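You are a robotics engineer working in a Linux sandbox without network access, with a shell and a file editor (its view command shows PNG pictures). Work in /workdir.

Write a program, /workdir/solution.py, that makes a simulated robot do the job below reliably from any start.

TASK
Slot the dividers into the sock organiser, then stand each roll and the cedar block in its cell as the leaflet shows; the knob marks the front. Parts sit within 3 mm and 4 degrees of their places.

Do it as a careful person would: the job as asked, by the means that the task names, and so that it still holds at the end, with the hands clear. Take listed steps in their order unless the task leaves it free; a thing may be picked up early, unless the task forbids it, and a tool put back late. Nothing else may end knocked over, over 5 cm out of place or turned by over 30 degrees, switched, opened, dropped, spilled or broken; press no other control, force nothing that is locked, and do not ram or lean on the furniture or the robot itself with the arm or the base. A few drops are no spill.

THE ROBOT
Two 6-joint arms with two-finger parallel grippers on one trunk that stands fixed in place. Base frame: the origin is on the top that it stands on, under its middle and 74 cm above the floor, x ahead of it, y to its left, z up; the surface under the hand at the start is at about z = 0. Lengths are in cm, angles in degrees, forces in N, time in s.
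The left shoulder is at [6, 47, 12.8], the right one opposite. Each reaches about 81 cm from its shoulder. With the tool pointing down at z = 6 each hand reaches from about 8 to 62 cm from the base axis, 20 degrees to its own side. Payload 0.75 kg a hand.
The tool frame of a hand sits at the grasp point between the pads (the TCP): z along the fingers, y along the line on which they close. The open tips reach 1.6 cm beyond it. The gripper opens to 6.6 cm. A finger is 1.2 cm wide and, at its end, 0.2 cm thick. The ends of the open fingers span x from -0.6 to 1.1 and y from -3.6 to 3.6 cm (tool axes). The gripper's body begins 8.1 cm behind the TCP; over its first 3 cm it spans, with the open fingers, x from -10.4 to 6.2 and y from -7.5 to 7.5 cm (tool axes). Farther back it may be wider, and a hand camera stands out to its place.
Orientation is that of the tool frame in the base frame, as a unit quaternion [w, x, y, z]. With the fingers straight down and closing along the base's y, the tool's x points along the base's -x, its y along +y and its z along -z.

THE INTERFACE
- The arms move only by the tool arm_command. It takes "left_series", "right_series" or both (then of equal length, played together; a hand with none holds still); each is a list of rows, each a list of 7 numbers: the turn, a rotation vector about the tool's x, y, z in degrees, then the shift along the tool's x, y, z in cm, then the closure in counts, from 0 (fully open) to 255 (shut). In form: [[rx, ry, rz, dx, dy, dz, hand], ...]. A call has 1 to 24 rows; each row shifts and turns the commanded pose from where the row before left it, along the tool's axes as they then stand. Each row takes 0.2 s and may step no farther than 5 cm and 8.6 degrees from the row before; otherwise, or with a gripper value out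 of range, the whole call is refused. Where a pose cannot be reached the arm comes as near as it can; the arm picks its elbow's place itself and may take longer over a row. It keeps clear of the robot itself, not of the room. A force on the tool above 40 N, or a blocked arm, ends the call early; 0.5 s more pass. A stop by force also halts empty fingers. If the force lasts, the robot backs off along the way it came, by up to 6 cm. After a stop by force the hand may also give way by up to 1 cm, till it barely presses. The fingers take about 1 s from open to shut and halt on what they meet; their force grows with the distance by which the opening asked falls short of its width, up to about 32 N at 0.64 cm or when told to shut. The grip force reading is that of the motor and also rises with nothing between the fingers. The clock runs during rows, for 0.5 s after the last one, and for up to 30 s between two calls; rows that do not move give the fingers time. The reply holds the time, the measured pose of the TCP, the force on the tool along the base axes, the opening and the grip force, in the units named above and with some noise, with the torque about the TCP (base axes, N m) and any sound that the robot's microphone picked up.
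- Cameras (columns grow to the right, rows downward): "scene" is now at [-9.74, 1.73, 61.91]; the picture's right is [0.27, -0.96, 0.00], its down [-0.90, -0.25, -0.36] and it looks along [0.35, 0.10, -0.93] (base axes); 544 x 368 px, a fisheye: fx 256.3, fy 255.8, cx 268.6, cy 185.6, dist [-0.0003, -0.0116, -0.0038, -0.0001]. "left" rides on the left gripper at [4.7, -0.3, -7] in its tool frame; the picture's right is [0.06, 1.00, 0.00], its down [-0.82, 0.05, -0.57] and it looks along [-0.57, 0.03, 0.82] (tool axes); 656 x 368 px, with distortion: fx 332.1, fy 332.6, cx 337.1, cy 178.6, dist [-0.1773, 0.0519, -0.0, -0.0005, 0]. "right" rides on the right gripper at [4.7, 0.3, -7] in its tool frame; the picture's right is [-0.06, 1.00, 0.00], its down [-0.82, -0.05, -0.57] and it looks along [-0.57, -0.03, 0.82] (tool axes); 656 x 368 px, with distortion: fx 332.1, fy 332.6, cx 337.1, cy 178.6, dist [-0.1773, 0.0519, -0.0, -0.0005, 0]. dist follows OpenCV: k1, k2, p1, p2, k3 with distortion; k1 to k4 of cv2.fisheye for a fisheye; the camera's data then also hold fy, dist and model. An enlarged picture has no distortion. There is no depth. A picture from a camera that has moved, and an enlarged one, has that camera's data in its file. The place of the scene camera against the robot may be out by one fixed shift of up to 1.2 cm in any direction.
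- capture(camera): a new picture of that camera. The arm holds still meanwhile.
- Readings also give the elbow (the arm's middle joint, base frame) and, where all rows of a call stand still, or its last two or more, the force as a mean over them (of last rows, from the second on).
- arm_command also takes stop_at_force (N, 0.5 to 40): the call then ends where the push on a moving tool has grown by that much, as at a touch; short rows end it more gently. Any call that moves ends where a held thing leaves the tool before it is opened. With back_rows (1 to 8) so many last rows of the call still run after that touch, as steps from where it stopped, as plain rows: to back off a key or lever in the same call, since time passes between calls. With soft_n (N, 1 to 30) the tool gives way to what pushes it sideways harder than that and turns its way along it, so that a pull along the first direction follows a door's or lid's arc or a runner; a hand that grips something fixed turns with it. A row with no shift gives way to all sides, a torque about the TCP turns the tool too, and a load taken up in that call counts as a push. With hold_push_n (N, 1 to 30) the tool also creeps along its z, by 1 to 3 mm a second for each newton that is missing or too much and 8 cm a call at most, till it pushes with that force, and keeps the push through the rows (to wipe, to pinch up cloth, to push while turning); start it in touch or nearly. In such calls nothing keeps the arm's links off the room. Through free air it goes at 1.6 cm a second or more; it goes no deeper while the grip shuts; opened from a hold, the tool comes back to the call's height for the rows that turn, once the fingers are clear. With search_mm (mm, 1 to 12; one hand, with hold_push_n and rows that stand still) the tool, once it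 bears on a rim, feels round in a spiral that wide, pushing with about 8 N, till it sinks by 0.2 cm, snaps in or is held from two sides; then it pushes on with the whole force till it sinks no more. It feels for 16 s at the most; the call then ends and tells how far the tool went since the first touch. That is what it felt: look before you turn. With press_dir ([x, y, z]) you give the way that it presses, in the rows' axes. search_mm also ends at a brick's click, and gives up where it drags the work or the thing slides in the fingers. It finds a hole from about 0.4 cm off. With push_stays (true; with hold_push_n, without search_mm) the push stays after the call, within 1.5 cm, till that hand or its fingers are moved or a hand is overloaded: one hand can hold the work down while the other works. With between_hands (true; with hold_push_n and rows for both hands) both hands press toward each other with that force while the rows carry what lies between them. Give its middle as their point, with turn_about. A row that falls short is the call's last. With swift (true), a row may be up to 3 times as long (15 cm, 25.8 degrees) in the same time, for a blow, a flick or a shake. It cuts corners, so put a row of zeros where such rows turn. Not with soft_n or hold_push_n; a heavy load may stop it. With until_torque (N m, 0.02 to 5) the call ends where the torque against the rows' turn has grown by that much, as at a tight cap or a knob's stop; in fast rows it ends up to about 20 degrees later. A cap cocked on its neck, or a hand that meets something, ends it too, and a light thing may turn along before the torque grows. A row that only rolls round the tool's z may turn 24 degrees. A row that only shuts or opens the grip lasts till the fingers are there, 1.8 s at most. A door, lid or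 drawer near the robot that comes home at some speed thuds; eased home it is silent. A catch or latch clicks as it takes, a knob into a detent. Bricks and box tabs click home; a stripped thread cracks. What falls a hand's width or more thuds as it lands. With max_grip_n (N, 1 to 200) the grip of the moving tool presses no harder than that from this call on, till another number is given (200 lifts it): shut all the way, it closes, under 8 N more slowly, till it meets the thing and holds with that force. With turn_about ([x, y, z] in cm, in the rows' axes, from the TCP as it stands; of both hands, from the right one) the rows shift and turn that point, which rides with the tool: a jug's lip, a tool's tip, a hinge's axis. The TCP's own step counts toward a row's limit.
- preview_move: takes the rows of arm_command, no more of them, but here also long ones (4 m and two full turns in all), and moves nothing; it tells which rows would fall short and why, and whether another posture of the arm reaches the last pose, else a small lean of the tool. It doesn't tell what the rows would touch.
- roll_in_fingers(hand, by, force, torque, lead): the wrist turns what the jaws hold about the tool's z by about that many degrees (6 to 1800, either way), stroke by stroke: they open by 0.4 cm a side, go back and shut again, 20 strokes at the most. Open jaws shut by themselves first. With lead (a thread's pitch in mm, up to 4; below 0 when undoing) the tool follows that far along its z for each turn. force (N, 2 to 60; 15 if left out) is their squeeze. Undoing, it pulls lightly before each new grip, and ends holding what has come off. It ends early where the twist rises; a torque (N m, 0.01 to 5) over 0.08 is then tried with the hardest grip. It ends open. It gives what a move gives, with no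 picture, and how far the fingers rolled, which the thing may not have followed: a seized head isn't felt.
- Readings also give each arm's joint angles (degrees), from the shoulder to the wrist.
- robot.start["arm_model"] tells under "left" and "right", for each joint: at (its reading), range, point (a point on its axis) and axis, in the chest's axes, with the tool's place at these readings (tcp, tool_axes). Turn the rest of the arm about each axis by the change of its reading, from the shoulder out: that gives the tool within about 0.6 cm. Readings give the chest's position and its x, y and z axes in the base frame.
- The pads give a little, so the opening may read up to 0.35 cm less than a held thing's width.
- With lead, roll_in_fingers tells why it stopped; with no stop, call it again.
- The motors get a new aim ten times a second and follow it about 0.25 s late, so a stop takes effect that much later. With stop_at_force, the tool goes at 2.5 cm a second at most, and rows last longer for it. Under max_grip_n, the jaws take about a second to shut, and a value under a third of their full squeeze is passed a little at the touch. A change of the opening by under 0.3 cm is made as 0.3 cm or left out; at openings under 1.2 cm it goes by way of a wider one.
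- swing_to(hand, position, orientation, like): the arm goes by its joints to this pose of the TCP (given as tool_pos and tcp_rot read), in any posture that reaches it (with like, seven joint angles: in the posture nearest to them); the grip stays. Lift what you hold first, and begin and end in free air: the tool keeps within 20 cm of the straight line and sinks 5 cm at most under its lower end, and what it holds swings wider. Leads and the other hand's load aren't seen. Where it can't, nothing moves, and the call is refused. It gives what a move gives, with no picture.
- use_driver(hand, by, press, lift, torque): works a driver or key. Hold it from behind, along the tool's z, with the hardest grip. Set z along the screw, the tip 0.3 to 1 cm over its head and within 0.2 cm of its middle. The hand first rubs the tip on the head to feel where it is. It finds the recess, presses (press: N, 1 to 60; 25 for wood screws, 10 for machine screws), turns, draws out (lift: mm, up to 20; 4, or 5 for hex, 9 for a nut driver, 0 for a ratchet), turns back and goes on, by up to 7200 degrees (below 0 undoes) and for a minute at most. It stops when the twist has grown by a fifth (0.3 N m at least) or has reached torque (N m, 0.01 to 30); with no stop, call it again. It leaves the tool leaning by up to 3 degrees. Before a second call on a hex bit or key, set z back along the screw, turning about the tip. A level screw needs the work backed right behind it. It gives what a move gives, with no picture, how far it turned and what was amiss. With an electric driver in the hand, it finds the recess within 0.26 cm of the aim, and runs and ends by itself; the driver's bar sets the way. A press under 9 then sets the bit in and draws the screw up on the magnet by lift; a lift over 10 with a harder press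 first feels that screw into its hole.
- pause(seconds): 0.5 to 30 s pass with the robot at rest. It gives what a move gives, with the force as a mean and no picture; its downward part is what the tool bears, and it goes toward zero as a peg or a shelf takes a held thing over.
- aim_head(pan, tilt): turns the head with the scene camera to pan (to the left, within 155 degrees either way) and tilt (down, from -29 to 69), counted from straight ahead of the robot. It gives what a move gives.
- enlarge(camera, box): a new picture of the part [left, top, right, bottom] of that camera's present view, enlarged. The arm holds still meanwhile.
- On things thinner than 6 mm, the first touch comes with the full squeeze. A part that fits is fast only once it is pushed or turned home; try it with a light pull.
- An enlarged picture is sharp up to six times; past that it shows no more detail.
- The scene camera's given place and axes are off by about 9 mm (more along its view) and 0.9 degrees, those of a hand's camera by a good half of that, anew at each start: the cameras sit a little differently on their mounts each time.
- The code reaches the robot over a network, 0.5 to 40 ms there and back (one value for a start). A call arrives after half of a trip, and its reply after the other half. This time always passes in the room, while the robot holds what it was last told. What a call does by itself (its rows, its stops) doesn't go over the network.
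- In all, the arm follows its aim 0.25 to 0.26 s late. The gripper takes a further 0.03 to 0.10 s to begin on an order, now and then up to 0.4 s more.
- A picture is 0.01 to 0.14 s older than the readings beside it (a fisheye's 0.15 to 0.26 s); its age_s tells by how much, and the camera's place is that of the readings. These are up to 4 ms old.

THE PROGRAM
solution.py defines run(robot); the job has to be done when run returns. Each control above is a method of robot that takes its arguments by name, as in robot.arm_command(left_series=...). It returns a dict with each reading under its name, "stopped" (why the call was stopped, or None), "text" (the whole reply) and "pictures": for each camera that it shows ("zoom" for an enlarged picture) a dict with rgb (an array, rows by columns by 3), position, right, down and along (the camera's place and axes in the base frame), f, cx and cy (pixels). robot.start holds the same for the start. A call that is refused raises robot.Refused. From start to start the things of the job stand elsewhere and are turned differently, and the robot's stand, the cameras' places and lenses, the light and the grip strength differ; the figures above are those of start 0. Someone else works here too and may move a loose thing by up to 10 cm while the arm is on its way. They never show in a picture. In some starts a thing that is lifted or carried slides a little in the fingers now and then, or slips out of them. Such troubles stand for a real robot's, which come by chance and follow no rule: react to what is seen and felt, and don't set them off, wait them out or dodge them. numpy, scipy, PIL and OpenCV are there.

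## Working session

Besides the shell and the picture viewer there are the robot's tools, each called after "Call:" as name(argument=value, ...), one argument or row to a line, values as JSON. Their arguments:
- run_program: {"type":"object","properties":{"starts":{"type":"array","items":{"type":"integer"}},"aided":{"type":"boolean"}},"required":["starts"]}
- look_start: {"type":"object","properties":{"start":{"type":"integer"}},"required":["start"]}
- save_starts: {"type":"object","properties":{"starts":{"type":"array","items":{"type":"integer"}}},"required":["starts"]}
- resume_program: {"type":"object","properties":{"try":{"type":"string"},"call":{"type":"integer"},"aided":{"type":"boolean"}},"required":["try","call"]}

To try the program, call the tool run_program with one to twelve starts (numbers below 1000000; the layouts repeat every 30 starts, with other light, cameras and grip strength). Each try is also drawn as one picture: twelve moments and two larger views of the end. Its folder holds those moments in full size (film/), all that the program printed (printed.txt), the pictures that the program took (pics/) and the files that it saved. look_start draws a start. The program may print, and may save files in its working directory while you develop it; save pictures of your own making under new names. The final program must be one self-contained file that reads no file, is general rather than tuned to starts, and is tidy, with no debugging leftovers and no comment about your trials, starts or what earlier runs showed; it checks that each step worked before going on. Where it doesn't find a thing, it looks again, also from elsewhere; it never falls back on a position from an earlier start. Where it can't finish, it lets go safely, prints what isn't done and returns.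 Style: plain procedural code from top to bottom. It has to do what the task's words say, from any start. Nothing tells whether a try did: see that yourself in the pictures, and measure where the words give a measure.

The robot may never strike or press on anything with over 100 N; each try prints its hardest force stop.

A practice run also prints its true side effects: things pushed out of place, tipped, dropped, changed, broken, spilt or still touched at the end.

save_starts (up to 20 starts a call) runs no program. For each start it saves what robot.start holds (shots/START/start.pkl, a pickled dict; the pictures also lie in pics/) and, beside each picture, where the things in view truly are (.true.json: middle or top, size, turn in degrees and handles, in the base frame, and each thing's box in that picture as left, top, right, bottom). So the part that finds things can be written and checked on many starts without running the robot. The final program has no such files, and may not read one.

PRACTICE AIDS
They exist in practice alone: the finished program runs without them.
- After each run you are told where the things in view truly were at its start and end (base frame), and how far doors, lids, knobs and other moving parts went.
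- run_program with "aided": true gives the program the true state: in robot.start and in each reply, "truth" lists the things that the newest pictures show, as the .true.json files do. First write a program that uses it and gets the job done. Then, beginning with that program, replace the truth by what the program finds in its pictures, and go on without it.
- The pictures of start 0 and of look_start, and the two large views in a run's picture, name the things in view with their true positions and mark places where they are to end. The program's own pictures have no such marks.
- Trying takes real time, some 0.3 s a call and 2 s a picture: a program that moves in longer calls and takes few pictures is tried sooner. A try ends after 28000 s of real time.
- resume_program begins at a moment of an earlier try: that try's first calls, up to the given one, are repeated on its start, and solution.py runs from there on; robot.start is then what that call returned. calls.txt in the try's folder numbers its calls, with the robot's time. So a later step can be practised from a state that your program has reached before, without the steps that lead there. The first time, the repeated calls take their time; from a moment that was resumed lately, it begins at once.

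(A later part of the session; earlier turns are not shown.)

```bash
cd /workdir && cat src/30_shapes.py src/40_fit.py
```

```text
# ---------------------------------------------------------------- shapes

def solid(corners):
    """Face planes of the convex hull of some points."""
    return np.unique(ConvexHull(corners).equations.round(6), axis=0)


def box_corners(low, high):
    return np.array([[x, y, z] for x in (low[0], high[0]) for y in (low[1], high[1]) for z in (low[2], high[2])])


def within(solids, points):
    return np.any([(points @ planes[:, :3].T + planes[:, 3]).max(axis=1) < 0 for planes in solids], axis=0)


def edge_rows(start, end, *traits):
    """Points along an edge, each with the edge's direction and other traits."""
    length = np.linalg.norm(end - start)
    count = max(1, round(length / 0.5))
    return [[start + (end - start) * (i + 0.5) / count, (end - start) / length, *traits] for i in range(count)]


def block_shape(boxes):
    """The solids and outer edges of a thing made of (low, high, tint) boxes."""
    solids = [solid(box_corners(low, high)) for low, high, _ in boxes]
    rows = []
    for low, high, tint in boxes:
        middle, half = np.add(low, high) / 2, np.subtract(high, low) / 2
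        for axis in range(3):
            along, one, two = np.roll(np.eye(3), -axis, axis=0)
            for face, other in ((one, two), (one, -two), (-one, two), (-one, -two)):
                centre = middle + (face + other) * half
                rows += edge_rows(centre - along * half, centre + along * half, face, other, tint)
    rows = np.array(rows)
    points, one, two = rows[:, 0], 0.05 * rows[:, 2], 0.05 * rows[:, 3]
    flush = within(solids, points + one - two) ^ within(solids, points - one + two)
    corner = within(solids, points + one + two)
    return {'solids': solids, 'edges': rows[flush == corner], 'corners': np.vstack([box_corners(*b[:2]) for b in boxes])}


def organiser_shape():
    """Origin under the middle of the inside; x runs from the knob to the back."""
    deep, wide = INSIDE
    boxes = [((-deep, -wide - WALL, 0), (deep + WALL, wide + WALL, FLOOR), (0, 0, 0)),
             ((deep, -wide, FLOOR), (deep + WALL, wide, RIM), CREAM),
             ((-deep - PANEL[0], -PANEL[1], 0), (-deep, PANEL[1], PANEL[2]), LILAC),
             ((-deep - 4, -1.3, 3), (-deep - PANEL[0], 1.3, 5.8), (0, 0, 0))]
    for side in (-wide - WALL, wide):
        boxes.append(((-deep, side, FLOOR), (deep + WALL, side + WALL, RIM), CREAM))
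    for side in (-wide, wide - 0.5):
        for x in LONG_SLOTS:
            for rib in (x - 0.68, x + 0.23):
                boxes.append(((rib, side, FLOOR), (rib + 0.45, side + 0.5, RIM - 0.2), BRIGHT))
    shape = block_shape(boxes)
    edges = shape['edges']
    rib_tops = (np.abs(edges[:, 0, 2] - RIM + 0.2) < 0.01) & (np.abs(edges[:, 1, 2]) < 0.5)
    shape['edges'] = edges[edges[:, 4].any(axis=1) & ~rib_tops]
    return shape


def divider_shape(length, notches, side):
    """Origin in the middle; x runs along it, and the notches open toward z on that side."""
    thick, high = BOARD / 2, BOARD_HEIGHT / 2
    cuts = np.r_[-length / 2, np.add.outer(notches, (-0.24, 0.24)).ravel(), length / 2].reshape(-1, 2)
    boxes = [((-length / 2, -thick, min(0, -side * high)), (length / 2, thick, max(0, -side * high)), WOOD)]
    boxes += [((a, -thick, min(0, side * high)), (b, thick, max(0, side * high)), WOOD) for a, b in cuts]
    probes = np.array([[x, 0, 1.5] for x in np.linspace(1 - length / 2, length / 2 - 1, 8)])
    return {**block_shape(boxes), 'height': BOARD_HEIGHT, 'probes': probes, 'colour': WOOD_COLOUR,
            'width': BOARD, 'approach': 2.4, 'release': 1.6}


def roll_shape(kind):
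    """Origin in the middle, z along the axis."""
    (radius, height, rounding), colour, tint = (ROLLS[kind][trait] for trait in ('size', 'colour', 'tint'))
    around = np.radians(np.arange(0, 360, 22.5))
    corners = np.array([[radius * np.cos(a), radius * np.sin(a), z] for a in around for z in (-height / 2, height / 2)])
    return {'solids': [solid(corners * 0.96)], 'corners': corners, 'radius': radius, 'height': height,
            'rounding': rounding, 'slack': 0.035, 'tint': tint, 'probes': corners[1::4] * (0.6, 0.6, 0.8), 'colour': colour,
            'width': 2 * radius, 'approach': OPENING, 'release': 2 * radius + 0.8}


def arm_shape(width, joints):
    """The fingers' outlines as their own camera sees them, and the bulk of the arm, in the tool's frame."""
    cube = box_corners((-3, -3, -3), (3, 3, 3))
    solids = [solid(box_corners((-10.4, -7.5, -13), (3, 7.5, -8.1))), solid(CAMERA_BODY + (0.6, 0, -0.9))]
    solids += [solid(np.vstack([cube + a, cube + b])) for a, b in zip(joints[1:5], [*joints[2:5], (0, 0, -12)])]
    rows = []
    for side in (1, -1):
        corners = (FINGER + (0, width / 2, 0)) * (1, side, 1)
        for a, b in ((0, 1), (0, 1), (1, 2), (3, 4)):
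            rows += edge_rows(corners[a], corners[b], unit(corners.mean(axis=0) - corners[a]), DARK)
        solids += [solid(corners), solid((KNUCKLE + (0, width / 2, 0)) * (1, side, 1))]
    return {'solids': solids, 'outline': np.array(rows)}


def unit(vectors):
    return vectors / np.maximum(np.linalg.norm(vectors, axis=-1, keepdims=True), 1e-9)


def roll_outline(shape, eye):
    """The silhouette of a cylinder with rounded rims."""
    radius, half = shape['radius'] - shape['rounding'], shape['height'] / 2 - shape['rounding']
    bearing = np.arctan2(eye[1], eye[0])
    graze = np.arccos(min(1, shape['radius'] / max(np.hypot(*eye[:2]), 1e-6)))
    rim = np.radians(np.arange(0, 360, 12.0))
    around = np.r_[rim, rim, np.repeat((bearing - graze, bearing + graze), 12)]
    heights = np.r_[np.repeat((half, -half), len(rim)), np.tile(np.linspace(-half, half, 12), 2)]
    outward = np.c_[np.cos(around), np.sin(around), 0 * around]
    points = outward * radius + np.outer(heights, (0, 0, 1))
    on_rim = np.arange(len(around)) < 2 * len(rim)
    along = np.where(on_rim[:, None], np.cross((0, 0, 1), outward), (0, 0, 1))
    normals = unit(np.cross(along, eye - points))
    normals *= np.sign((normals * outward).sum(axis=1))[:, None]
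    keep = np.where(on_rim, normals[:, 2] * heights >= 0, graze > 0)
    rows = np.stack([points + shape['rounding'] * normals, along, -normals, np.tile(shape['tint'], (len(points), 1))], axis=1)
    return rows[keep]


def spiral_outline(shape, phase, eye, focal):
    """Both flanks of the dark spiral on a roll's top, or nothing if a camera can't tell its turns apart."""
    radii = np.sqrt(np.linspace(0.25, SPIRAL_RADIUS ** 2, 40))[:, None]
    around = 2 * np.pi * radii / SPIRAL_PITCH - phase
    outward = np.c_[np.cos(around), np.sin(around), 0 * around]
    points = outward * radii + (0, 0, shape['height'] / 2)
    along = unit(outward * SPIRAL_PITCH + 2 * np.pi * radii * np.cross((0, 0, 1), outward))
    tints = np.tile(DARK, (len(radii), 1)) * np.exp(-0.45 * shape['colour'][0])
    rows = np.vstack([np.stack([points - 0.05 * inward, along, inward, tints], axis=1) for inward in (outward, -outward)])
    sight = eye - points
    return rows if (SPIRAL_PITCH * focal * sight[:, 2] / (sight ** 2).sum(axis=1)).min() > 6.5 else rows[:0]


def outline(thing, view):
    """Edge points that face a view's camera: place, direction, the way into the face, and tint."""
    pose, shape = thing['pose'], thing['shape']
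    eye = apply(inverse(pose), view['camera']['pose'][:3, 3])
    if 'phase' in thing:
        rows = np.vstack([roll_outline(shape, eye), spiral_outline(shape, thing['phase'], eye, view['f'])])
    elif 'radius' in shape:
        rows = roll_outline(shape, eye)
    elif 'outline' in shape:
        rows = shape['outline'].copy()
    else:
        points, along, one, two, tint = shape['edges'].transpose(1, 0, 2)
        sight = unit(eye - points)
        facing = np.array([(sight * one).sum(axis=1), (sight * two).sum(axis=1)])
        upward = np.array([one @ pose[2, :3], two @ pose[2, :3]])
        crease = facing.min(axis=0) > 0.03
        first = np.where(crease, upward[0] > upward[1], facing[0] > facing[1])
        keep = np.where(crease, upward.max(axis=0) > 0.8, facing.max(axis=0) > 0.03)
        rows = np.stack([points, along, -np.where(first[:, None], two, one),
                         np.where(crease[:, None], BRIGHT, tint)], axis=1)[keep]
    rows[:, :3] = rows[:, :3] @ pose[:3, :3].T
    rows[:, 0] += pose[:3, 3]
    return rows


def hidden(eye, points, things, margin=-0.03):
    """Which points lie behind one of the things, grown by the margin."""
    covered = np.zeros(len(points), bool)
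    for thing in things:
        local = inverse(thing['pose'])
        start, rays = apply(local, eye), (points - eye) @ local[:3, :3].T
        for planes in thing['shape']['solids']:
            closing = rays @ planes[:, :3].T + 1e-12
            meet = (margin - planes[:, 3] - planes[:, :3] @ start) / closing
            enter = np.where(closing < 0, meet, 0).max(axis=1, initial=0)
            covered |= enter < np.where(closing > 0, meet, 1).min(axis=1, initial=1)
    return covered


# ---------------------------------------------------------------- fitting shapes to pictures

def camera_pose(picture):
    axes = np.array([picture['right'], picture['down'], picture['along']]).T
    return frame(picture['position'], turn(turn_vector(axes)))


def project(picture, camera, points):
    """Pixels of world points; those far outside the field of view land off the picture."""
    local = (np.asarray(points, float) - camera[:3, 3]) @ camera[:3, :3]
    flat = local[..., :2] / np.maximum(local[..., 2:], 0.01)
    square = (flat ** 2).sum(axis=-1, keepdims=True) + 1e-12
    if picture.get('model') == 'fisheye':
        angle = np.arctan(np.sqrt(square))
        flat = flat * angle * np.polyval([*picture['dist'][::-1], 1], angle ** 2) / np.sqrt(square)
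    elif 'dist' in picture:
        k1, k2, p1, p2, k3 = picture['dist']
        square = np.minimum(square, 3)
        flat = flat * (np.polyval([k3, k2, k1, 1], square) + 2 * flat @ [[p2], [p1]]) + square * (p2, p1)
    return flat * (picture['f'], picture.get('fy', picture['f'])) + (picture['cx'], picture['cy'])


def in_picture(picture, spots, border=3):
    return ((spots > border) & (spots < np.array(picture['rgb'].shape[1::-1]) - 1 - border)).all(axis=-1)


def colours_at(picture, spots):
    if 'smooth' not in picture:
        picture['smooth'] = cv2.GaussianBlur(picture['rgb'].astype(np.float32), (0, 0), 0.7)
    spots = np.asarray(spots, np.float32)
    rows = spots.reshape(-1, spots.shape[-2], 2)
    found = cv2.remap(picture['smooth'], rows, None, cv2.INTER_CUBIC, borderMode=cv2.BORDER_REPLICATE)
    return found.reshape(*spots.shape[:-1], 3)


def edge_peaks(picture, spots, normals, tints, reach):
    """Offsets and strengths of the best few steps toward the tint along each normal."""
    step = 0.5 if reach < 12 else 1.0
    offsets = np.arange(-reach - 2, reach + 2.01, step)
    line = spots[:, None] + offsets[:, None] * normals[:, None]
    aside = (normals[:, ::-1] * (1, -1))[:, None]
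    colours = sum(colours_at(picture, line + k * aside) for k in (-3, -1.5, 0, 1.5, 3)) / 5
    values, gap = (colours * tints[:, None]).sum(axis=2), round(1 / step)
    slope = values[:, 2 * gap:] - values[:, :-2 * gap]
    before, here, after = slope[:, :-2], slope[:, 1:-1], slope[:, 2:]
    contrast = here / (colours.mean(axis=2)[:, gap + 1:-gap - 1] + 30)
    strength = np.where((here >= before) & (here > after), np.tanh(np.maximum(contrast - 0.02, 0) / 0.08), 0)
    places = offsets[gap + 1:-gap - 1] + 0.5 * step * (before - after) / np.minimum(before - 2 * here + after, -1e-6)
    best = np.argsort(-strength, axis=1)[:, :2 + int(reach / 8)]
    return np.take_along_axis(places, best, 1), np.take_along_axis(strength, best, 1)


def rides_on(body, carrier):
    return body is carrier or (body.get('carrier') is not None and rides_on(body['carrier'], carrier))


def visible_edges(view, thing, scenery):
    camera = view['camera']['pose']
    rows = outline(thing, view)
    rows = rows[in_picture(view, project(view, camera, rows[:, 0]))]
    others = [other for other in scenery if other is not thing]
    hands = [other for other in others if 'angles' in other and not rides_on(thing, other)]
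    covered = hidden(camera[:3, 3], rows[:, 0] + 0.08 * rows[:, 2], others)
    if thing.get('kind') in ('organiser', 'long', 'short'):
        covered |= hidden(camera[:3, 3], rows[:, 0] + 0.08 * rows[:, 2], [thing])
    return rows[~(covered | hidden(camera[:3, 3], rows[:, 0], hands, 0.15))]


def measure_edges(view, thing, scenery, free, doubt):
    """For a thing's visible edge points: their motion per free parameter, and the edges found near them."""
    camera = view['camera']['pose']
    points, along, inward, tints = visible_edges(view, thing, scenery).transpose(1, 0, 2)
    if len(points) == 0:
        return None
    spots = project(view, camera, points)
    motion = (project(view, camera, points[:, None] + 0.01 * np.eye(3)) - spots[:, None]) / 0.01
    normals = unit(np.einsum('ni,nij->nj', along, motion))[:, ::-1] * (1, -1)
    normals *= np.sign(np.einsum('ni,nij,nj->n', inward, motion, normals))[:, None]
    pull = np.einsum('nij,nj->ni', motion, normals)
    rates = []
    for body, spread in free:
        sign = int(rides_on(thing, body)) - int(rides_on(view['camera'], body))
        rates.append(sign * np.c_[pull, np.radians(np.cross(points - body['pose'][:3, 3], pull))] @ spread)
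    rates = np.hstack(rates)
    noise = np.hypot(0.6, thing['shape'].get('slack', 0.015) * np.linalg.norm(pull, axis=1))
    reach = np.clip(np.max(3 * doubt * np.linalg.norm(rates, axis=1) + 4 * noise), 4, 100)
    places, strength = edge_peaks(view, spots, normals, tints, np.ceil(reach))
    padding = ((0, 0), (0, 14 - places.shape[1]))
    return rates / noise[:, None], np.pad(places / noise[:, None], padding), np.pad(strength, padding)


def match_edges(rates, places, strength, cloud, origin, scales):
    """Let a cloud of guesses slide onto the nearest edges; gives them with their scores."""
    used = strength.any(axis=0)
    places, strength = places[:, used].astype(np.float32), strength[:, used].astype(np.float32)
    squares = (rates[:, :, None] * rates[:, None]).reshape(len(rates), -1)
    for scale in scales:
        miss = (places - (cloud @ rates.T).astype(np.float32)[..., None]) / np.float32(scale)
        pull = strength / (1 + miss * miss) ** 2
        weight = pull.sum(axis=2) * 0.3 / scale ** 2
        stiffness = (weight @ squares).reshape(-1, rates.shape[1], rates.shape[1]) + np.eye(rates.shape[1])
        force = ((pull * miss).sum(axis=2) * 0.3 / scale) @ rates - cloud - origin
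        cloud = cloud + np.linalg.solve(stiffness, force[..., None])[..., 0]
    agreement = (strength / (1 + miss * miss)).max(axis=2, initial=0)
    return cloud, agreement, stiffness


def shift_bodies(bodies, free, change):
    for body, spread in free:
        motion = nudge(body['pose'], spread @ change[:spread.shape[1]]) @ inverse(body['pose'])
        change = change[spread.shape[1]:]
        for other in bodies:
            if rides_on(other, body):
                other['pose'] = motion @ other['pose']


def fit(views, things, scenery, free, guesses=120):
    """Move the free bodies, each within its spread, till the things' edges lie on those in the views.

    Each thing gets 'seen', its count of edge points in view, and 'support', the share of them that were found.
    """
    bodies = list({id(b): b for b in [*scenery, *things, *(v['camera'] for v in views), *(b for b, _ in free)]}.values())
    count = sum(spread.shape[1] for _, spread in free)
    total, random = np.zeros(count), np.random.default_rng(0)
    for thing in things:
        thing['seen'], thing['support'] = 0, 0.0
    for doubt, tries in ((1, guesses), (0.25, guesses // 3), (0, 1), (0, 1)):
        parts = [(thing, measure_edges(view, thing, scenery, free, doubt)) for view in views for thing in things]
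        parts = [(thing, part) for thing, part in parts if part is not None]
        if not parts:
            return np.eye(count)
        rates, places, strength = (np.vstack([part[i] for _, part in parts]) for i in range(3))
        cloud = np.zeros((1, count))
        if tries > 1:
            some = random.permutation(len(rates))[:350]
            for doubt in (doubt, 0.7 * doubt):
                stir = random.normal(size=(tries, count)) * doubt * (random.random((tries, count)) < 0.8)
                cloud = cloud[:1] + stir * (np.arange(tries) > 0)[:, None]
                cloud, agreement, _ = match_edges(rates[some], places[some], strength[some], cloud, total, (8, 6, 4, 3, 2, 2))
                cloud = cloud[[np.argmax(agreement.sum(axis=1) - 0.7 * ((cloud + total) ** 2).sum(axis=1))]]
        cloud, agreement, stiffness = match_edges(rates, places, strength, cloud, total, (2.5, 2, 1.5, 1.5, 1.5))
        shift_bodies(bodies, free, cloud[0])
        total += cloud[0]
    owners = np.concatenate([[id(thing)] * len(part[0]) for thing, part in parts])
    for thing in things:
        mine = agreement[0, owners == id(thing)]
        thing['seen'], thing['support'] = len(mine), mine.sum() / max(len(mine), 1)
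    return np.linalg.inv(stiffness[0])


def spread_of(shift, angle, axes=np.eye(3)):
    """Standard errors of a pose along and about the given axes."""
    return np.kron(np.eye(2), axes) * np.r_[np.broadcast_to(shift, 3), np.broadcast_to(angle, 3)]
```

```bash
cd /workdir && cat src/50_look.py src/55_leaflet.py
```

```text
# ---------------------------------------------------------------- looking

def scenery_of(state):
    return [state['left'], state['right'], *(thing for thing in state['things'] if 'pose' in thing)]


def take_picture(state, name, points=None):
    """A camera's picture, or an enlarged one of the part that shows some points, with its camera attached."""
    robot = state['robot']
    camera = state['eye'] if name == 'scene' else state[name]['camera']
    if points is None:
        view = dict(robot.capture(camera=name)['pictures'][name])
    else:
        lens = robot.start['pictures'][name]
        spots, size = project(lens, camera['pose'], points), np.array(lens['rgb'].shape[1::-1])
        middle = np.clip((spots.min(axis=0) + spots.max(axis=0)) / 2, 20, size - 20)
        half = np.maximum(np.ptp(spots, axis=0) / 2 + 4, size[0] / 12)
        box = np.clip([middle - half, middle + half], 0, size).ravel().round()
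        view = dict(robot.enlarge(camera=name, box=box.astype(int).tolist())['pictures']['zoom'])
    if name == 'scene':
        camera['pose'] = camera['correction'] @ camera_pose(view)
    view['camera'] = camera
    return view


def corners_of(things):
    return np.vstack([apply(thing['pose'], thing['shape']['corners']) for thing in things])


def standing_spread(shift, angle):
    """The freedom of a thing that stays on its support."""
    return spread_of(shift, angle)[:, [0, 1, 5]]


def observe(state, views, things, free, guesses=80):
    """Fit things to views and learn from it where the hands truly are; tells whether the first thing and most others show."""
    arms = [arm for arm in (state[hand] for hand in HANDS)
            if any(rides_on(body, arm) for body in things + [view['camera'] for view in views])]
    before = [true_pose(arm, arm['angles']) for arm in arms]
    roots = [np.linalg.cholesky(rates @ arm['doubt'] @ rates.T) for arm, (_, rates) in zip(arms, before)]
    scenery = scenery_of(state)
    poses = [body['pose'] for body in scenery]
    centre_on_spiral(views, things[0], scenery)
    left = fit(views, things, scenery, list(zip(arms, roots)) + free, guesses)
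    support = np.average([thing['support'] for thing in things], weights=[thing['seen'] + 1 for thing in things])
    shown = support > 0.45 and things[0]['support'] > SEEN
    for arm, (pose, rates), root, part in zip(arms, before, roots, (slice(0, 6), slice(6, 12))) if shown else []:
        gain = arm['doubt'] @ rates.T @ np.linalg.inv(root @ root.T)
        arm['error'] = arm['error'] + gain @ offset(arm['pose'], pose)
        arm['doubt'] = arm['doubt'] - gain @ root @ (np.eye(6) - left[part, part]) @ root.T @ gain.T
        if arm['held']:
            arm['held']['grip'] = inverse(arm['pose']) @ arm['held']['pose']
    for body, pose in [] if shown else zip(scenery, poses):
        body['pose'] = pose
    for arm in arms:
        set_angles(arm, arm['angles'])
    return shown


def shows_spiral(view, thing, scenery):
    if thing['kind'] not in ROLLS or thing['kind'] == 'cedar':
        return False
    eye = view['camera']['pose'][:3, 3]
    points = apply(thing['pose'], spiral_outline(thing['shape'], 0, apply(inverse(thing['pose']), eye), view['f'])[:, 0])
    covered = hidden(eye, points, [other for other in scenery if other is not thing])
    return (in_picture(view, project(view, view['camera']['pose'], points)) & ~covered).sum() > 70


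def centre_on_spiral(views, thing, scenery):
    """Shift a roll across its axis to where the spiral on its top shows best, and note how the spiral is turned."""
    for view in [view for view in views if shows_spiral(view, thing, scenery)][:1]:
        x, y = np.mgrid[-3.2:3.21:0.04, -3.2:3.21:0.04]
        top = apply(thing['pose'], np.dstack([x, y, 0 * x + thing['shape']['height'] / 2]))
        light = np.log(colours_at(view, project(view, view['camera']['pose'], top)).mean(axis=2) + 20)
        lines = np.minimum(cv2.morphologyEx(light, cv2.MORPH_BLACKHAT, np.ones((7, 7))), 0.12)
        radius = np.hypot(x, y)
        wave = np.exp(1j * (2 * np.pi * radius / SPIRAL_PITCH - np.arctan2(y, x))) * (radius < SPIRAL_RADIUS)
        match = fftconvolve(lines - lines.mean(), wave[::-1, ::-1], 'same').ravel()
        best = np.argmax(np.abs(match) * (radius.ravel() < 1.3))
        thing['pose'] = thing['pose'] @ frame((x.flat[best], y.flat[best], 0))
        thing.setdefault('phase', np.angle(match[best]))


def slopes_of(view, blur):
    """The picture's colour gradients, relative to its local brightness."""
    if ('slopes', blur) not in view:
        smooth = cv2.GaussianBlur(view['rgb'].astype(np.float32), (0, 0), blur)
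        slopes = np.stack(np.gradient(smooth, axis=(1, 0)), axis=2)
        view['slopes', blur] = slopes * (2.5 * blur / (smooth.mean(axis=2) + 30))[..., None, None]
    return view['slopes', blur]


def colour_code(rgb, grey):
    logs = np.log((rgb + 2) / (grey + 2))
    return np.stack([logs.mean(axis=-1), logs[..., 0] - logs[..., 1], logs[..., 2] - logs[..., 1]], axis=-1)


def likeness(code, colour):
    return np.exp(-0.5 * (((code - colour) / (0.4, 0.12, 0.15)) ** 2).sum(axis=-1))


def pixels_at(view, image, points):
    """An image's values where points fall in a view, and which of them lie in it."""
    spots = project(view, view['camera']['pose'], points)
    inside = in_picture(view, spots)
    spots = (spots * inside[..., None]).round().astype(int)
    return image[spots[..., 1], spots[..., 0]], inside


def search(view, shape, poses, reach, step, grey=None):
    """Slide a shape over the table round each pose; gives the best poses, by outline and colour, with their scores."""
    camera = view['camera']['pose']
    grid = np.mgrid[-reach[0]:reach[0]:step, -reach[1]:reach[1]:step, 0:1].reshape(3, -1).T
    scale = view['f'] / np.linalg.norm(poses[0][:3, 3] - camera[:3, 3])
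    slopes = slopes_of(view, max(0.8, round(0.6 * step * scale) / 2))
    if grey is not None:
        fitting = likeness(colour_code(cv2.blur(view['rgb'].astype(np.float32), (3, 3)), grey), shape['colour'])
    found = []
    for pose in poses:
        shifts, weights = grid, np.ones(len(grid))
        if grey is not None:
            values, inside = pixels_at(view, fitting, apply(pose, shape['probes']) + grid[:, None])
            weights = np.minimum(2 * (values * inside).mean(axis=1), 1)
            shifts, weights = grid[weights > 0.5], weights[weights > 0.5]
        if len(shifts) == 0:
            continue
        trial = {'shape': shape, 'pose': pose}
        rows = outline(trial, view)
        if 'edges' in shape:
            rows = rows[~hidden(camera[:3, 3], rows[:, 0] + 0.08 * rows[:, 2], [trial])]
        points, along, inward, tints = rows[::1 + len(rows) // 120].transpose(1, 0, 2)
        middle = project(view, camera, points)
        normals = unit(project(view, camera, points + 0.01 * along) - middle)[:, ::-1] * (1, -1)
        normals *= np.sign(((project(view, camera, points + 0.01 * inward) - middle) * normals).sum(axis=1))[:, None]
        values, inside = pixels_at(view, slopes, points + shifts[:, None])
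        contrast = np.einsum('snij,ni,nj->sn', values, normals, tints)
        scores = (np.tanh(np.maximum(contrast, 0) / 0.1) * inside).mean(axis=1) * weights
        for _ in range(25):
            best = np.argmax(scores)
            found.append((scores[best], frame(shifts[best]) @ pose))
            scores[np.linalg.norm(shifts - shifts[best], axis=1) < 2] = 0
    return sorted(found, key=lambda candidate: -candidate[0])


def depth_in(points, thing):
    """How deep each point lies in a thing; below zero outside it."""
    local = apply(inverse(thing['pose']), points)
    return -np.min([(local @ planes[:, :3].T + planes[:, 3]).max(axis=1) for planes in thing['shape']['solids']], axis=0)


def table_view(state, middle, reach):
    """The scene camera's enlarged picture of a patch of the table."""
    return take_picture(state, 'scene', box_corners((*np.subtract(middle, reach), 0), (*np.add(middle, reach), 8)))


def set_pose(state, body, pose):
    """Put a body at a pose, with all that rides on it."""
    for thing in state['things']:
        if thing is not body and rides_on(thing, body):
            thing['pose'] = pose @ inverse(body['pose']) @ thing['pose']
    body['pose'] = pose


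def learn_grey(state, view):
    """Take the organiser's bare floor as a camera's measure for colours."""
    floor = apply(state['organiser']['pose'], [[x, y, FLOOR] for x in range(-4, 7, 2) for y in range(-8, 9, 2)])
    colours, inside = pixels_at(view, view['rgb'], floor)
    inside &= ~hidden(view['camera']['pose'][:3, 3], floor + (0, 0, 0.1), scenery_of(state))
    view['camera']['grey'] = np.median(colours[inside], axis=0)


def find_organiser(state):
    """Find the organiser and, the first time, the error of the scene camera by it."""
    organiser, eye = state['organiser'], state['eye']
    known, first = [organiser['pose']] if 'grey' in eye else [], 'grey' not in eye
    view = take_picture(state, 'scene')
    turned = [level(35, 0, 0, yaw) for yaw in range(-32, 33, 4)]
    for pose in known + [pose for _, pose in search(view, organiser['shape'], turned, (20, 25), 1.0)[:3]]:
        set_pose(state, organiser, pose)
        view = take_picture(state, 'scene', corners_of([organiser]))
        free = [(organiser, standing_spread(2, 4))] + [(eye, spread_of((0.6, 0.6, 1.2), 0.6, eye['pose'][:3, :3]))] * first
        fit([view], [organiser], scenery_of(state), free)
        if organiser['support'] > 0.55:
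            if first:
                eye['correction'] = eye['pose'] @ inverse(camera_pose(view))
                state['backdrop'] = organiser['pose'] @ level(INSIDE[0] + WALL + 1.5, 0, 0)
                learn_grey(state, view)
            return True
    return False


def colour_match(state, views, thing):
    """How well the colours agree with a thing where the views show it."""
    others, matches = [other for other in scenery_of(state) if other is not thing], []
    probes = apply(thing['pose'], thing['shape']['probes'])
    for view in views:
        colours, inside = pixels_at(view, cv2.blur(view['rgb'].astype(np.float32), (5, 5)), probes)
        inside &= ~hidden(view['camera']['pose'][:3, 3], probes, others, 0.1)
        matches += list(likeness(colour_code(colours[inside], view['camera']['grey']), thing['shape']['colour']))
    return np.mean(matches or [0])


def rate(state, views, thing):
    """Fit a standing thing to some views and tell how well it shows there, by its outline and a roll also by its colour."""
    centre_on_spiral(views, thing, scenery_of(state))
    fit(views, [thing], scenery_of(state), [(thing, standing_spread(0.3, 0.7))], 40)
    if thing['kind'] in ROLLS:
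        return 1.2 * thing['support'] * min(1, 3 * colour_match(state, views, thing))
    return 0.85 * thing['support']


def resting_poses(thing, middle):
    """The ways in which a thing can stand on the table."""
    yaws = [0] if thing['kind'] in ROLLS else range(0, 180, 3)
    return [level(*middle, 0.4 + thing['shape']['height'] / 2, yaw) for yaw in yaws]


def settled(state, thing, pose):
    """A pose, lifted onto the organiser's floor if it lies within its walls."""
    inside = (np.abs(apply(inverse(state['organiser']['pose']), pose[:3, 3])[:2]) < INSIDE).all()
    return raised(pose, FLOOR + thing['shape']['height'] / 2 - pose[2, 3]) if inside else pose


def is_free(state, thing):
    """Whether a thing can be at its pose: in front of the backdrop, and not in another thing, though dividers may cross."""
    gaps = clearance(state, apply(thing['pose'], thing['shape']['probes']), thing)
    return (gaps < 0.5).sum() <= (0 if thing['kind'] in ROLLS else 2)


def apart(pose, other):
    return np.linalg.norm(pose[:2, 3] - other[:2, 3])


def find_things(state, views):
    """Search the views, each of a patch of the table, for the things without a pose."""
    for kind in dict.fromkeys(thing['kind'] for thing in state['things'] if 'pose' not in thing):
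        lost = [thing for thing in state['things'] if thing['kind'] == kind and 'pose' not in thing]
        found, trials = [], []
        for view, patch in ((view, view['patch']) for view in views if 'patch' in view):
            found += search(view, lost[0]['shape'], resting_poses(lost[0], patch[0]), patch[1], 0.35, view['camera']['grey'])
        for _, pose in sorted(found, key=lambda candidate: -candidate[0])[:600]:
            if len(trials) < 4 + 3 * len(lost) and all(apart(pose, trial['pose']) > 1.5 for trial in trials):
                trial = {'kind': kind, 'shape': lost[0]['shape'], 'pose': settled(state, lost[0], pose)}
                trials += [trial] if is_free(state, trial) else []
        for trial in trials:
            rating = rate(state, views, trial)
            trial['rating'] = rating * 0.7 ** sum(apart(trial['pose'], pose) < 1.5 for pose in state['mirages'])
        for trial in sorted(trials, key=lambda trial: -trial['rating']):
            if lost and trial['rating'] > SEEN and is_free(state, trial):
                lost.pop(0).update(trial)


def forget(thing):
    for trait in ('pose', 'phase', 'carrier', 'placed'):
        thing.pop(trait, None)


def hand_view(state, patch):
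    """A picture of a patch of the table from high over it, by the nearer hand."""
    arm = state['left' if patch[0][1] > 0 else 'right']
    travel(state, arm, drawn_in(arm, frame((patch[0][0] - 8, patch[0][1], 30), tool_turn(0, -15))))
    view = take_picture(state, arm['name'])
    view.update(camera={trait: arm['camera'][trait] for trait in ('pose', 'grey')}, patch=patch)
    park(state, arm)
    return view


def survey(state):
    """With the arms out of the way, find again whatever is no longer where it was; tells whether the organiser was found."""
    for hand in HANDS:
        park(state, state[hand])
    if not find_organiser(state):
        return False
    views = [take_picture(state, 'scene', corners_of([state['organiser']]))]
    views += [{**table_view(state, *patch), 'patch': patch} for patch in PATCHES]
    for thing in [thing for thing in state['things'][1:] if 'pose' in thing]:
        before = thing['pose']
        if rate(state, views, thing) < (SEEN if thing.get('placed') else 0.5):
            forget(thing)
        elif thing.get('placed') and thing['kind'] not in ROLLS:
            thing['pose'] = before
    find_things(state, views)
    return True


# ---------------------------------------------------------------- the leaflet

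def dark_panels(rgb):
    """Dark four-cornered drawings on light paper, each straightened to 40 pixels a cell with a margin of one cell."""
    grey = rgb.mean(axis=2)
    paper = cv2.morphologyEx(cv2.blur(grey, (3, 3)), cv2.MORPH_CLOSE, np.ones((121, 121), np.uint8))
    for share in (0.72, 0.64, 0.8):
        mask = binary_fill_holes(binary_opening(grey < share * paper, np.ones((3, 3))))
        mask = binary_opening(mask, np.ones((9, 9))).astype(np.uint8)
        for contour in cv2.findContours(mask, cv2.RETR_EXTERNAL, cv2.CHAIN_APPROX_SIMPLE)[0]:
            hull = cv2.convexHull(contour)
            corners = cv2.approxPolyDP(hull, 0.03 * cv2.arcLength(hull, True), True)[:, 0].astype(np.float32)
            if len(corners) == 4 and cv2.contourArea(contour) > max(2000, 0.8 * cv2.contourArea(hull)):
                corners = np.roll(corners, -np.argmin(corners.sum(axis=1)), axis=0)
                flatten = cv2.getPerspectiveTransform(corners, np.float32([(40, 40), (200, 40), (200, 160), (40, 160)]))
                yield cv2.warpPerspective(rgb, flatten, (240, 200), borderMode=cv2.BORDER_REPLICATE)


def read_panel(panel):
    """Match the cells of a drawing from above, its knob at the bottom, to the things; gives the misfit and their cells."""
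    strip = panel[169:178].mean(axis=(0, 2))
    if strip[114:126].mean() > 0.87 * min(strip[70:105].mean(), strip[135:170].mean()):
        return np.inf, []
    paper = np.median(panel[169:178, 50:190], axis=(0, 1))
    cells = [(row, column) for column in range(4) for row in range(3)]
    patches = [panel[53 + 40 * row:67 + 40 * row, 53 + 40 * column:67 + 40 * column] for row, column in cells]
    codes = np.array([[*colour_code(patch.mean(axis=(0, 1)), paper), np.log(patch.mean(axis=2) + 2).std()] for patch in patches])
    kinds = CONTENTS + (None,) * (len(cells) - len(CONTENTS))
    drawn = np.array([ROLLS[kind]['drawn'] if kind else EMPTY_CELL for kind in kinds])
    misfit = (((drawn[:, None] - codes) / (0.2, 0.12, 0.15, 0.08)) ** 2).sum(axis=2)
    order = linear_sum_assignment(misfit)[1]
    return misfit[range(len(kinds)), order].max(), [cells[i] for i in order[:len(CONTENTS)]]


def read_leaflet(view):
    """The cell of each roll, as x and y in the organiser, or None if the view doesn't show them."""
    panels = list(dark_panels(view['rgb'].astype(np.float32)))
    misfit, cells = min((read_panel(side) for panel in panels for side in (panel, panel[::-1, ::-1])), default=(np.inf, []))
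    return [((1 - row) * 2 * INSIDE[0] / 3, (1.5 - column) * INSIDE[1] / 2) for row, column in cells] if misfit < 12 else None
```

```bash
cd /workdir && cat src/60_plan.py src/70_act.py src/90_run.py
```

```text
# ---------------------------------------------------------------- planning

def hand_points(width):
    """Points on the fingers, the gripper's body and its camera."""
    share = np.linspace(0, 0.5, 4)[:, None, None, None]
    parts = [(share * part[:, None] + (1 - share) * part).reshape(-1, 3) for part in (FINGER, KNUCKLE)]
    finger = np.vstack(parts) + (0, width / 2, 0)
    body = np.mgrid[-10.4:6.2:9j, -7.5:7.5:7j, -8.1:-8.1:1j].reshape(3, -1).T
    return np.vstack([finger, finger * (1, -1, 1), body, CAMERA_BODY])


def clearance(state, points, apart_from):
    """How far each point keeps from the table, the things on it and what stands behind the organiser."""
    behind = apply(inverse(state['backdrop']), points)
    gaps = np.minimum(points[:, 2], 0.3 * behind[:, 2] - behind[:, 0])
    for thing in state['things']:
        if 'pose' in thing and thing is not apart_from:
            corners = corners_of([thing])
            near = ((points > corners.min(axis=0) - 2) & (points < corners.max(axis=0) + 2)).all(axis=1)
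            if near.any():
                gaps[near] = np.minimum(gaps[near], -depth_in(points[near], thing))
    return gaps


def grips_of(thing):
    """Tool poses in a thing's frame, each with its cost, the cheapest first."""
    if thing['kind'] in ROLLS:
        spots, tilts = [(0, 0, thing['shape']['height'] / 2 - 1.75)], range(-45, 46, 5)
    else:
        alongs = (-10, -3.5, 3.5, 10) if thing['kind'] == 'long' else (-6, -0.8, 0, 0.8, 6)
        spots, tilts = [(along, 0, 0.3) for along in alongs], range(-25, 26, 5)
    grips = [((tilt / (12 if thing['kind'] in ROLLS else 9)) ** 2 + (spot[0] / 4) ** 2, frame(spot, tool_turn(0, tilt)) @ frame(-TIP))
             for spot in spots for tilt in tilts]
    return sorted(grips, key=lambda grip: grip[0])


def postures(state, arm, thing, pose, grip, width):
    """The ways to have a grip on a thing at a pose: cost, the pose with the thing turned alike, and the wrist's roll."""
    load, points, found = apply(inverse(grip), thing['shape']['corners']), hand_points(width), []
    for yaw in range(0, 360, 15 if thing['kind'] in ROLLS else 180):
        turned = pose @ level(0, 0, 0, yaw)
        tool = turned @ grip
        high = solve_joints(arm, lifted(tool, load, CLEAR + 1)) if tool[2, 2] < -0.6 and abs(tool[2, 1]) < 0.2 else None
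        low = None if high is None else solve_joints(arm, tool)
        if low is None:
            continue
        elbow_out = max(abs(forward(arm, angles)[2][2, 1]) for angles in (low, high)) - abs(arm['points'][1, 1])
        gap = clearance(state, apply(tool, points), thing).min()
        if elbow_out < 3 and gap > 0.1:
            found.append(((low[5] / 70) ** 2 + (25 / high[2]) ** 4 + 0.4 / min(gap, 1.5), turned, low[5]))
    return found


def plan_transfer(state, thing, start, goal):
    """The cheapest way for one arm to take a thing from one pose to another."""
    best, shape = {'cost': np.inf}, thing['shape']
    for cost, grip in grips_of(thing):
        for arm in (state[hand] for hand in HANDS if cost + 1 < best['cost']):
            ends = postures(state, arm, thing, goal, grip, shape['release'])
            for first, begin, roll in postures(state, arm, thing, start, grip, shape['approach']) if ends else []:
                for second, end, later in ends:
                    total = cost + first + second + ((later - roll) / 120) ** 2
                    if total < best['cost'] and (thing['kind'] in ROLLS or abs(later - roll) < 150):
                        best = {'cost': total, 'arm': arm, 'grip': grip, 'start': begin, 'goal': end}
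    return best


def stopovers(state, thing):
    """Free places where one arm can leave a thing for the other."""
    if thing['kind'] in ROLLS:
        places = [level(-INSIDE[0] - 9, y, thing['shape']['height'] / 2) for y in (-6, 0, 6)]
    else:
        places = slots_of(thing['kind'])
    taken = [other['pose'] for other in state['things'] if 'pose' in other and other['kind'] in (*ROLLS, thing['kind'])]
    places = [state['organiser']['pose'] @ place for place in places]
    return [place for place in places if all(apart(place, pose) > 6.5 for pose in taken)]


def slots_of(kind):
    height = FLOOR + BOARD_HEIGHT / 2
    if kind == 'long':
        return [level(x, 0, height, 90) for x in LONG_SLOTS[::-1]]
    return [level(0, y, height) for y in SHORT_SLOTS]


def plan_step(state, thing):
    """The next transfer that brings a thing to its place, directly or by way of a stopover."""
    goal = state['organiser']['pose'] @ thing['place']
    best = plan_transfer(state, thing, thing['pose'], goal)
    for place in stopovers(state, thing) if best['cost'] > RELAY_COST + 3 else []:
        second = plan_transfer(state, thing, place, goal)
        first = plan_transfer(state, thing, thing['pose'], place) if second['cost'] < best['cost'] else second
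        if first['cost'] + second['cost'] + RELAY_COST < best['cost']:
            best = {**first, 'cost': first['cost'] + second['cost'] + RELAY_COST}
    return best if 'arm' in best else None


# ---------------------------------------------------------------- picking and placing

def calibrate(state, arm):
    """Learn how the hand's camera sits by the fingers, and the arm's errors from two views of the organiser."""
    organiser, camera, side, views = state['organiser'], arm['camera'], np.sign(arm['points'][0, 1]), []
    for x, y, yaw in ((-5, 9, -40), (2, 12, -100)):
        travel(state, arm, organiser['pose'] @ frame((x, y * side, 20), tool_turn(yaw * side, 5)))
        take_readings(state, state['robot'].pause(seconds=0.5))
        views.append({**take_picture(state, arm['name']), 'angles': arm['angles']})
    camera['pose'] = arm['pose'] @ inverse(forward(arm, arm['angles'])[0]) @ camera_pose(views[-1])
    fit(views, [arm], [], [(camera, spread_of((0.45, 0.45, 1), 0.3, camera['pose'][:3, :3]))], 300)
    arm['mount'] = inverse(arm['pose']) @ camera['pose']
    for view in views:
        set_angles(arm, view['angles'])
        observe(state, [view], [organiser], [], 300)
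    learn_grey(state, views[-1])
    park(state, arm)


def grip_spread(arm, doubt, swing):
    """The freedom of a held thing: it slides along the pads and swings about the fingertips, a roll less than a divider."""
    angles = np.array([1.5 * doubt, swing, 0.5 * doubt]) * (0.25 if arm['held']['kind'] in ROLLS else 1)
    spread = spread_of(np.array([0.3, 0.08, 0.3]) * doubt, angles, arm['pose'][:3, :3])
    lever = arm['held']['pose'][:3, 3] - apply(arm['pose'], TIP)
    spread[:3, 3:] = np.radians(np.cross(spread[3:, 3:].T, lever)).T
    return spread


def look(state, arm, thing, spread):
    """Measure a thing and what stands round it with the hand's camera and a second one; tells whether they were there."""
    around = [other for other in state['things'] if other is not thing and 'pose' in other
              and apart(other['pose'], thing['pose']) < (24 if other is state['organiser'] else 13)]
    free = [(thing, spread)] + [(other, standing_spread(0.15, 0.3)) for other in around if not other.get('carrier')]
    second = state.get('watcher') or 'scene'
    shown = corners_of([thing] + around) if second == 'scene' else apply(thing['pose'], thing['shape']['corners'] * 1.4)
    return observe(state, [take_picture(state, arm['name']), take_picture(state, second, shown)], [thing] + around, free)


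def holds(arm, thing):
    return abs(arm['width'] + 0.13 - thing['shape']['width']) < 0.1 + 0.1 * thing['shape']['width']


def check_grip(state, arm, doubt, swing):
    """Measure how the held thing lies in the fingers; tells whether it is still there."""
    thing = arm['held']
    return holds(arm, thing) and any(look(state, arm, thing, grip_spread(arm, doubt * wider, swing * wider)) for wider in (1, 3))


def let_go(state, arm, width):
    """Open the fingers and draw them up."""
    set_opening(state, arm, width)
    if arm['held']:
        arm['held']['carrier'], arm['held'] = None, None
    lift(state, arm, 4)


def pick(state, arm, thing, grip):
    """Take a thing up; tells what went wrong, if anything did."""
    set_opening(state, arm, thing['shape']['approach'])
    if travel(state, arm, raised(thing['pose'] @ grip, 3.6)):
        return 'the hand could not get to it'
    thing.update(carrier=None, placed=False)
    thing.pop('phase', None)
    if not look(state, arm, thing, standing_spread(0.5, 1)):
        state['mirages'].append(thing['pose'])
        forget(thing)
        return 'it was not where it had been'
    lower(state, arm, thing['pose'] @ grip, 0.9, 0.15)
    set_opening(state, arm, 0)
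    if not holds(arm, thing):
        let_go(state, arm, thing['shape']['approach'])
        return 'the fingers missed it'
    held = inverse(arm['pose']) @ thing['pose']
    held[1, 3] -= apply(held @ grip, TIP)[1]
    thing.update(carrier=arm, grip=held, origin=thing['pose'])
    arm['held'] = thing
    lift(state, arm, 4)
    return None if holds(arm, thing) else 'it slipped out of the fingers'


def tool_for(state, thing, place, height):
    """The tool pose that has the held thing at some height over a place in the organiser's frame."""
    return raised(state['organiser']['pose'] @ place, height) @ inverse(thing['grip'])


def miss_of(state, thing, place):
    return offset(inverse(state['organiser']['pose']) @ thing['pose'], place)


def post_watcher(state, arm, place):
    """A short divider shows edge-on to its own hand and to the scene camera, so the other hand looks from the side."""
    other = state[OTHER[arm['name']]]
    side = np.sign(other['points'][0, 1])
    pose = state['organiser']['pose'] @ frame((0, place[1, 3] + 21 * side, 21), tool_turn(-90 * side, 45))
    set_opening(state, other, OPENING)
    state['watcher'] = None if travel(state, other, pose) else other['name']


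def straighten(state, arm, thing, place, grip):
    """Rest a divider that has swung in the fingers on the rims, which turns it level again."""
    level_grip = inverse(frame(apply(inverse(thing['grip']), TIP), grip[:3, :3]) @ frame(-TIP))
    dip = (inverse(level_grip) @ thing['grip'])[2, 0]
    shift = -np.sign(dip) * 0.7 if thing['kind'] == 'long' else np.sign(place[0, 0]) * 0.9
    thing['grip'], rest = level_grip, place @ level(shift, 0, 0)
    move(state, arm, [drawn_in(arm, tool_for(state, thing, rest, height + 14 * abs(dip))) for height in (6.5, 5.6)], 1.5)
    lower(state, arm, tool_for(state, thing, rest, 5.0), 0.6)
    lift(state, arm, 2)
    check_grip(state, arm, 1, 3)


def enter(state, arm, thing, place, grip, gate):
    """Lower a held divider past the height at which it meets its slots, trying anew while it catches on them."""
    aim = frame((-0.04 * (thing['kind'] == 'short'), 0, 0)) @ place
    for _ in range(12):
        lower(state, arm, tool_for(state, thing, aim, gate - 0.9), 0.35)
        if not check_grip(state, arm, 0.4, 3):
            return False
        if corners_of([thing])[:, 2].max() < RIM + gate - 0.4:
            return True
        lift(state, arm, gate + 2.2 - miss_of(state, thing, place)[2])
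        if gate == GATES['long'][0] and np.linalg.norm(offset(inverse(thing['grip']), grip)[3:]) > 6:
            straighten(state, arm, thing, place, grip)
        move(state, arm, [drawn_in(arm, tool_for(state, thing, aim, gate + height)) for height in (2.3, 1.5)], 1.5)
        if not check_grip(state, arm, 0.4, 1.5):
            return False
    return False


def bring(state, arm, thing, place):
    """Carry the held thing over a place, which may have moved with the organiser; tells whether it is seen there."""
    aside = frame((0.8 * (thing['kind'] == 'short'), 0, 0))
    for _ in range(2):
        if travel(state, arm, tool_for(state, thing, aside @ place, 7)) or not holds(arm, thing):
            return False
        if thing['kind'] == 'short':
            post_watcher(state, arm, place)
        if check_grip(state, arm, 1, 3):
            return True
        park(state, state[OTHER[arm['name']]])
        find_organiser(state)
    return False


def put(state, arm, thing, place, grip):
    """Set the held thing down at a place in the organiser's frame; tells what went wrong, if anything did."""
    if not bring(state, arm, thing, place):
        return 'it did not get over its place'
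    if thing['kind'] in ROLLS:
        lower(state, arm, tool_for(state, thing, place, 1.2), 1.0)
        if not check_grip(state, arm, 0.5, 2):
            return 'it was lost from sight on the way down'
        lower(state, arm, tool_for(state, thing, place, 0.1), 0.4, 0.11)
    elif all(enter(state, arm, thing, place, grip, gate) for gate in GATES[thing['kind']]):
        lower(state, arm, tool_for(state, thing, place, -0.1), 0.6)
    else:
        return 'it did not go into its slots'
    let_go(state, arm, thing['shape']['release'])
    thing['pose'] = state['organiser']['pose'] @ place
    if not look(state, arm, thing, spread_of((0.2, 0.2, 0.05 if thing['kind'] in ROLLS else 0.3), 0.5)):
        return 'it was not where it had been put'
    return None


def put_back(state, arm, thing):
    """Leave a thing where it was taken from, if it is still in the fingers."""
    if holds(arm, thing):
        tool = thing['origin'] @ inverse(thing['grip'])
        travel(state, arm, raised(tool, 3))
        lower(state, arm, tool, 0.4, 0.15)
        let_go(state, arm, thing['shape']['release'])
        thing['pose'] = thing['origin']
    else:
        let_go(state, arm, thing['shape']['approach'])
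        forget(thing)


# ---------------------------------------------------------------- the job

def is_placed(state, thing, tolerance):
    """Whether a thing is in its place; a divider's slots fix it sideways better than the cameras can tell."""
    miss = miss_of(state, thing, thing['place'])
    if thing['kind'] in ROLLS:
        return np.linalg.norm(miss[:3]) < tolerance and lean_of(thing['pose']) < 3
    return np.hypot(*miss[:2]) < 0.8 and miss[2] < 0.2 and lean_of(thing['pose']) < 1.5


def transfer(state, thing):
    """Bring a thing one step nearer to its place; tells what went wrong, if anything did."""
    step = plan_step(state, thing)
    if step is None:
        return UNREACHABLE
    arm, place = step['arm'], inverse(state['organiser']['pose']) @ step['goal']
    park(state, state[OTHER[arm['name']]])
    thing['pose'] = step['start']
    trouble = pick(state, arm, thing, step['grip']) or put(state, arm, thing, place, step['grip'])
    state['watcher'] = None
    if arm['held']:
        put_back(state, arm, thing)
    if not trouble and is_placed(state, thing, 0.2):
        thing.update(placed=True, carrier=state['organiser'])
    return trouble


def find_cells(state):
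    """Read the leaflet with the scene camera or, failing that, with the right hand's."""
    cells = read_leaflet(table_view(state, apply(state['backdrop'], (7, -14, 0))[:2], (8, 24)))
    arm = state['right']
    for y in (-20, -8, -28, 4):
        if cells is None:
            travel(state, arm, drawn_in(arm, state['backdrop'] @ frame((-16, y, 17), tool_turn(0, 25))))
            cells = read_leaflet(take_picture(state, 'right'))
    return cells


def finish(state, thing):
    """Work on a thing till it is in its place; tells what stands in the way, if it can't be done."""
    for _ in range(8):
        if 'pose' not in thing:
            find_things(state, [hand_view(state, patch) for patch in PATCHES])
        if 'pose' not in thing:
            return 'it was not found'
        trouble = transfer(state, thing)
        if thing.get('placed') or trouble == UNREACHABLE:
            return trouble
        if trouble and not survey(state):
            return 'the organiser was lost from sight'
    return trouble or 'it did not come to rest in its place'


def run(robot):
    organiser = {'kind': 'organiser', 'shape': organiser_shape()}
    dividers = [{'kind': 'long', 'shape': divider_shape(27.8, SHORT_SLOTS, 1), 'place': place} for place in slots_of('long')]
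    dividers += [{'kind': 'short', 'shape': divider_shape(19.8, LONG_SLOTS, -1), 'place': place} for place in slots_of('short')]
    rolls = [{'kind': kind, 'shape': roll_shape(kind)} for kind in CONTENTS]
    state = {'robot': robot, 'eye': {'correction': np.eye(4)}, 'organiser': organiser, 'things': [organiser, *dividers, *rolls],
             'mirages': [], **{hand: make_arm(robot.start, hand) for hand in HANDS}}

    for pan, tilt in HEAD_POSES:
        take_readings(state, robot.aim_head(pan=pan, tilt=tilt))
        if survey(state):
            break
    else:
        print('Nothing is done: the organiser was not found.')
        return
    for hand in HANDS[::-1]:
        calibrate(state, state[hand])
    cells = find_cells(state)
    for roll, cell in zip(rolls, cells or []):
        roll['place'] = level(*cell, FLOOR + roll['shape']['height'] / 2)

    for _ in range(3):
        for thing in dividers + rolls:
            if not thing.get('placed'):
                thing['trouble'] = finish(state, thing) if 'place' in thing else 'the leaflet could not be read'
            if not thing.get('placed') and thing['kind'] not in ROLLS:
                break
        survey(state)
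        for thing in dividers + rolls:
            thing['placed'] = 'pose' in thing and 'place' in thing and is_placed(state, thing, 0.28)
        if all(thing['placed'] for thing in dividers + rolls):
            print('Done: all dividers and rolls are in their places.')
            return
    for thing in dividers + rolls:
        if not thing['placed']:
            print(f"Not done: a {thing['kind']} piece, because {thing.get('trouble') or 'it is not in its place'}.")
```

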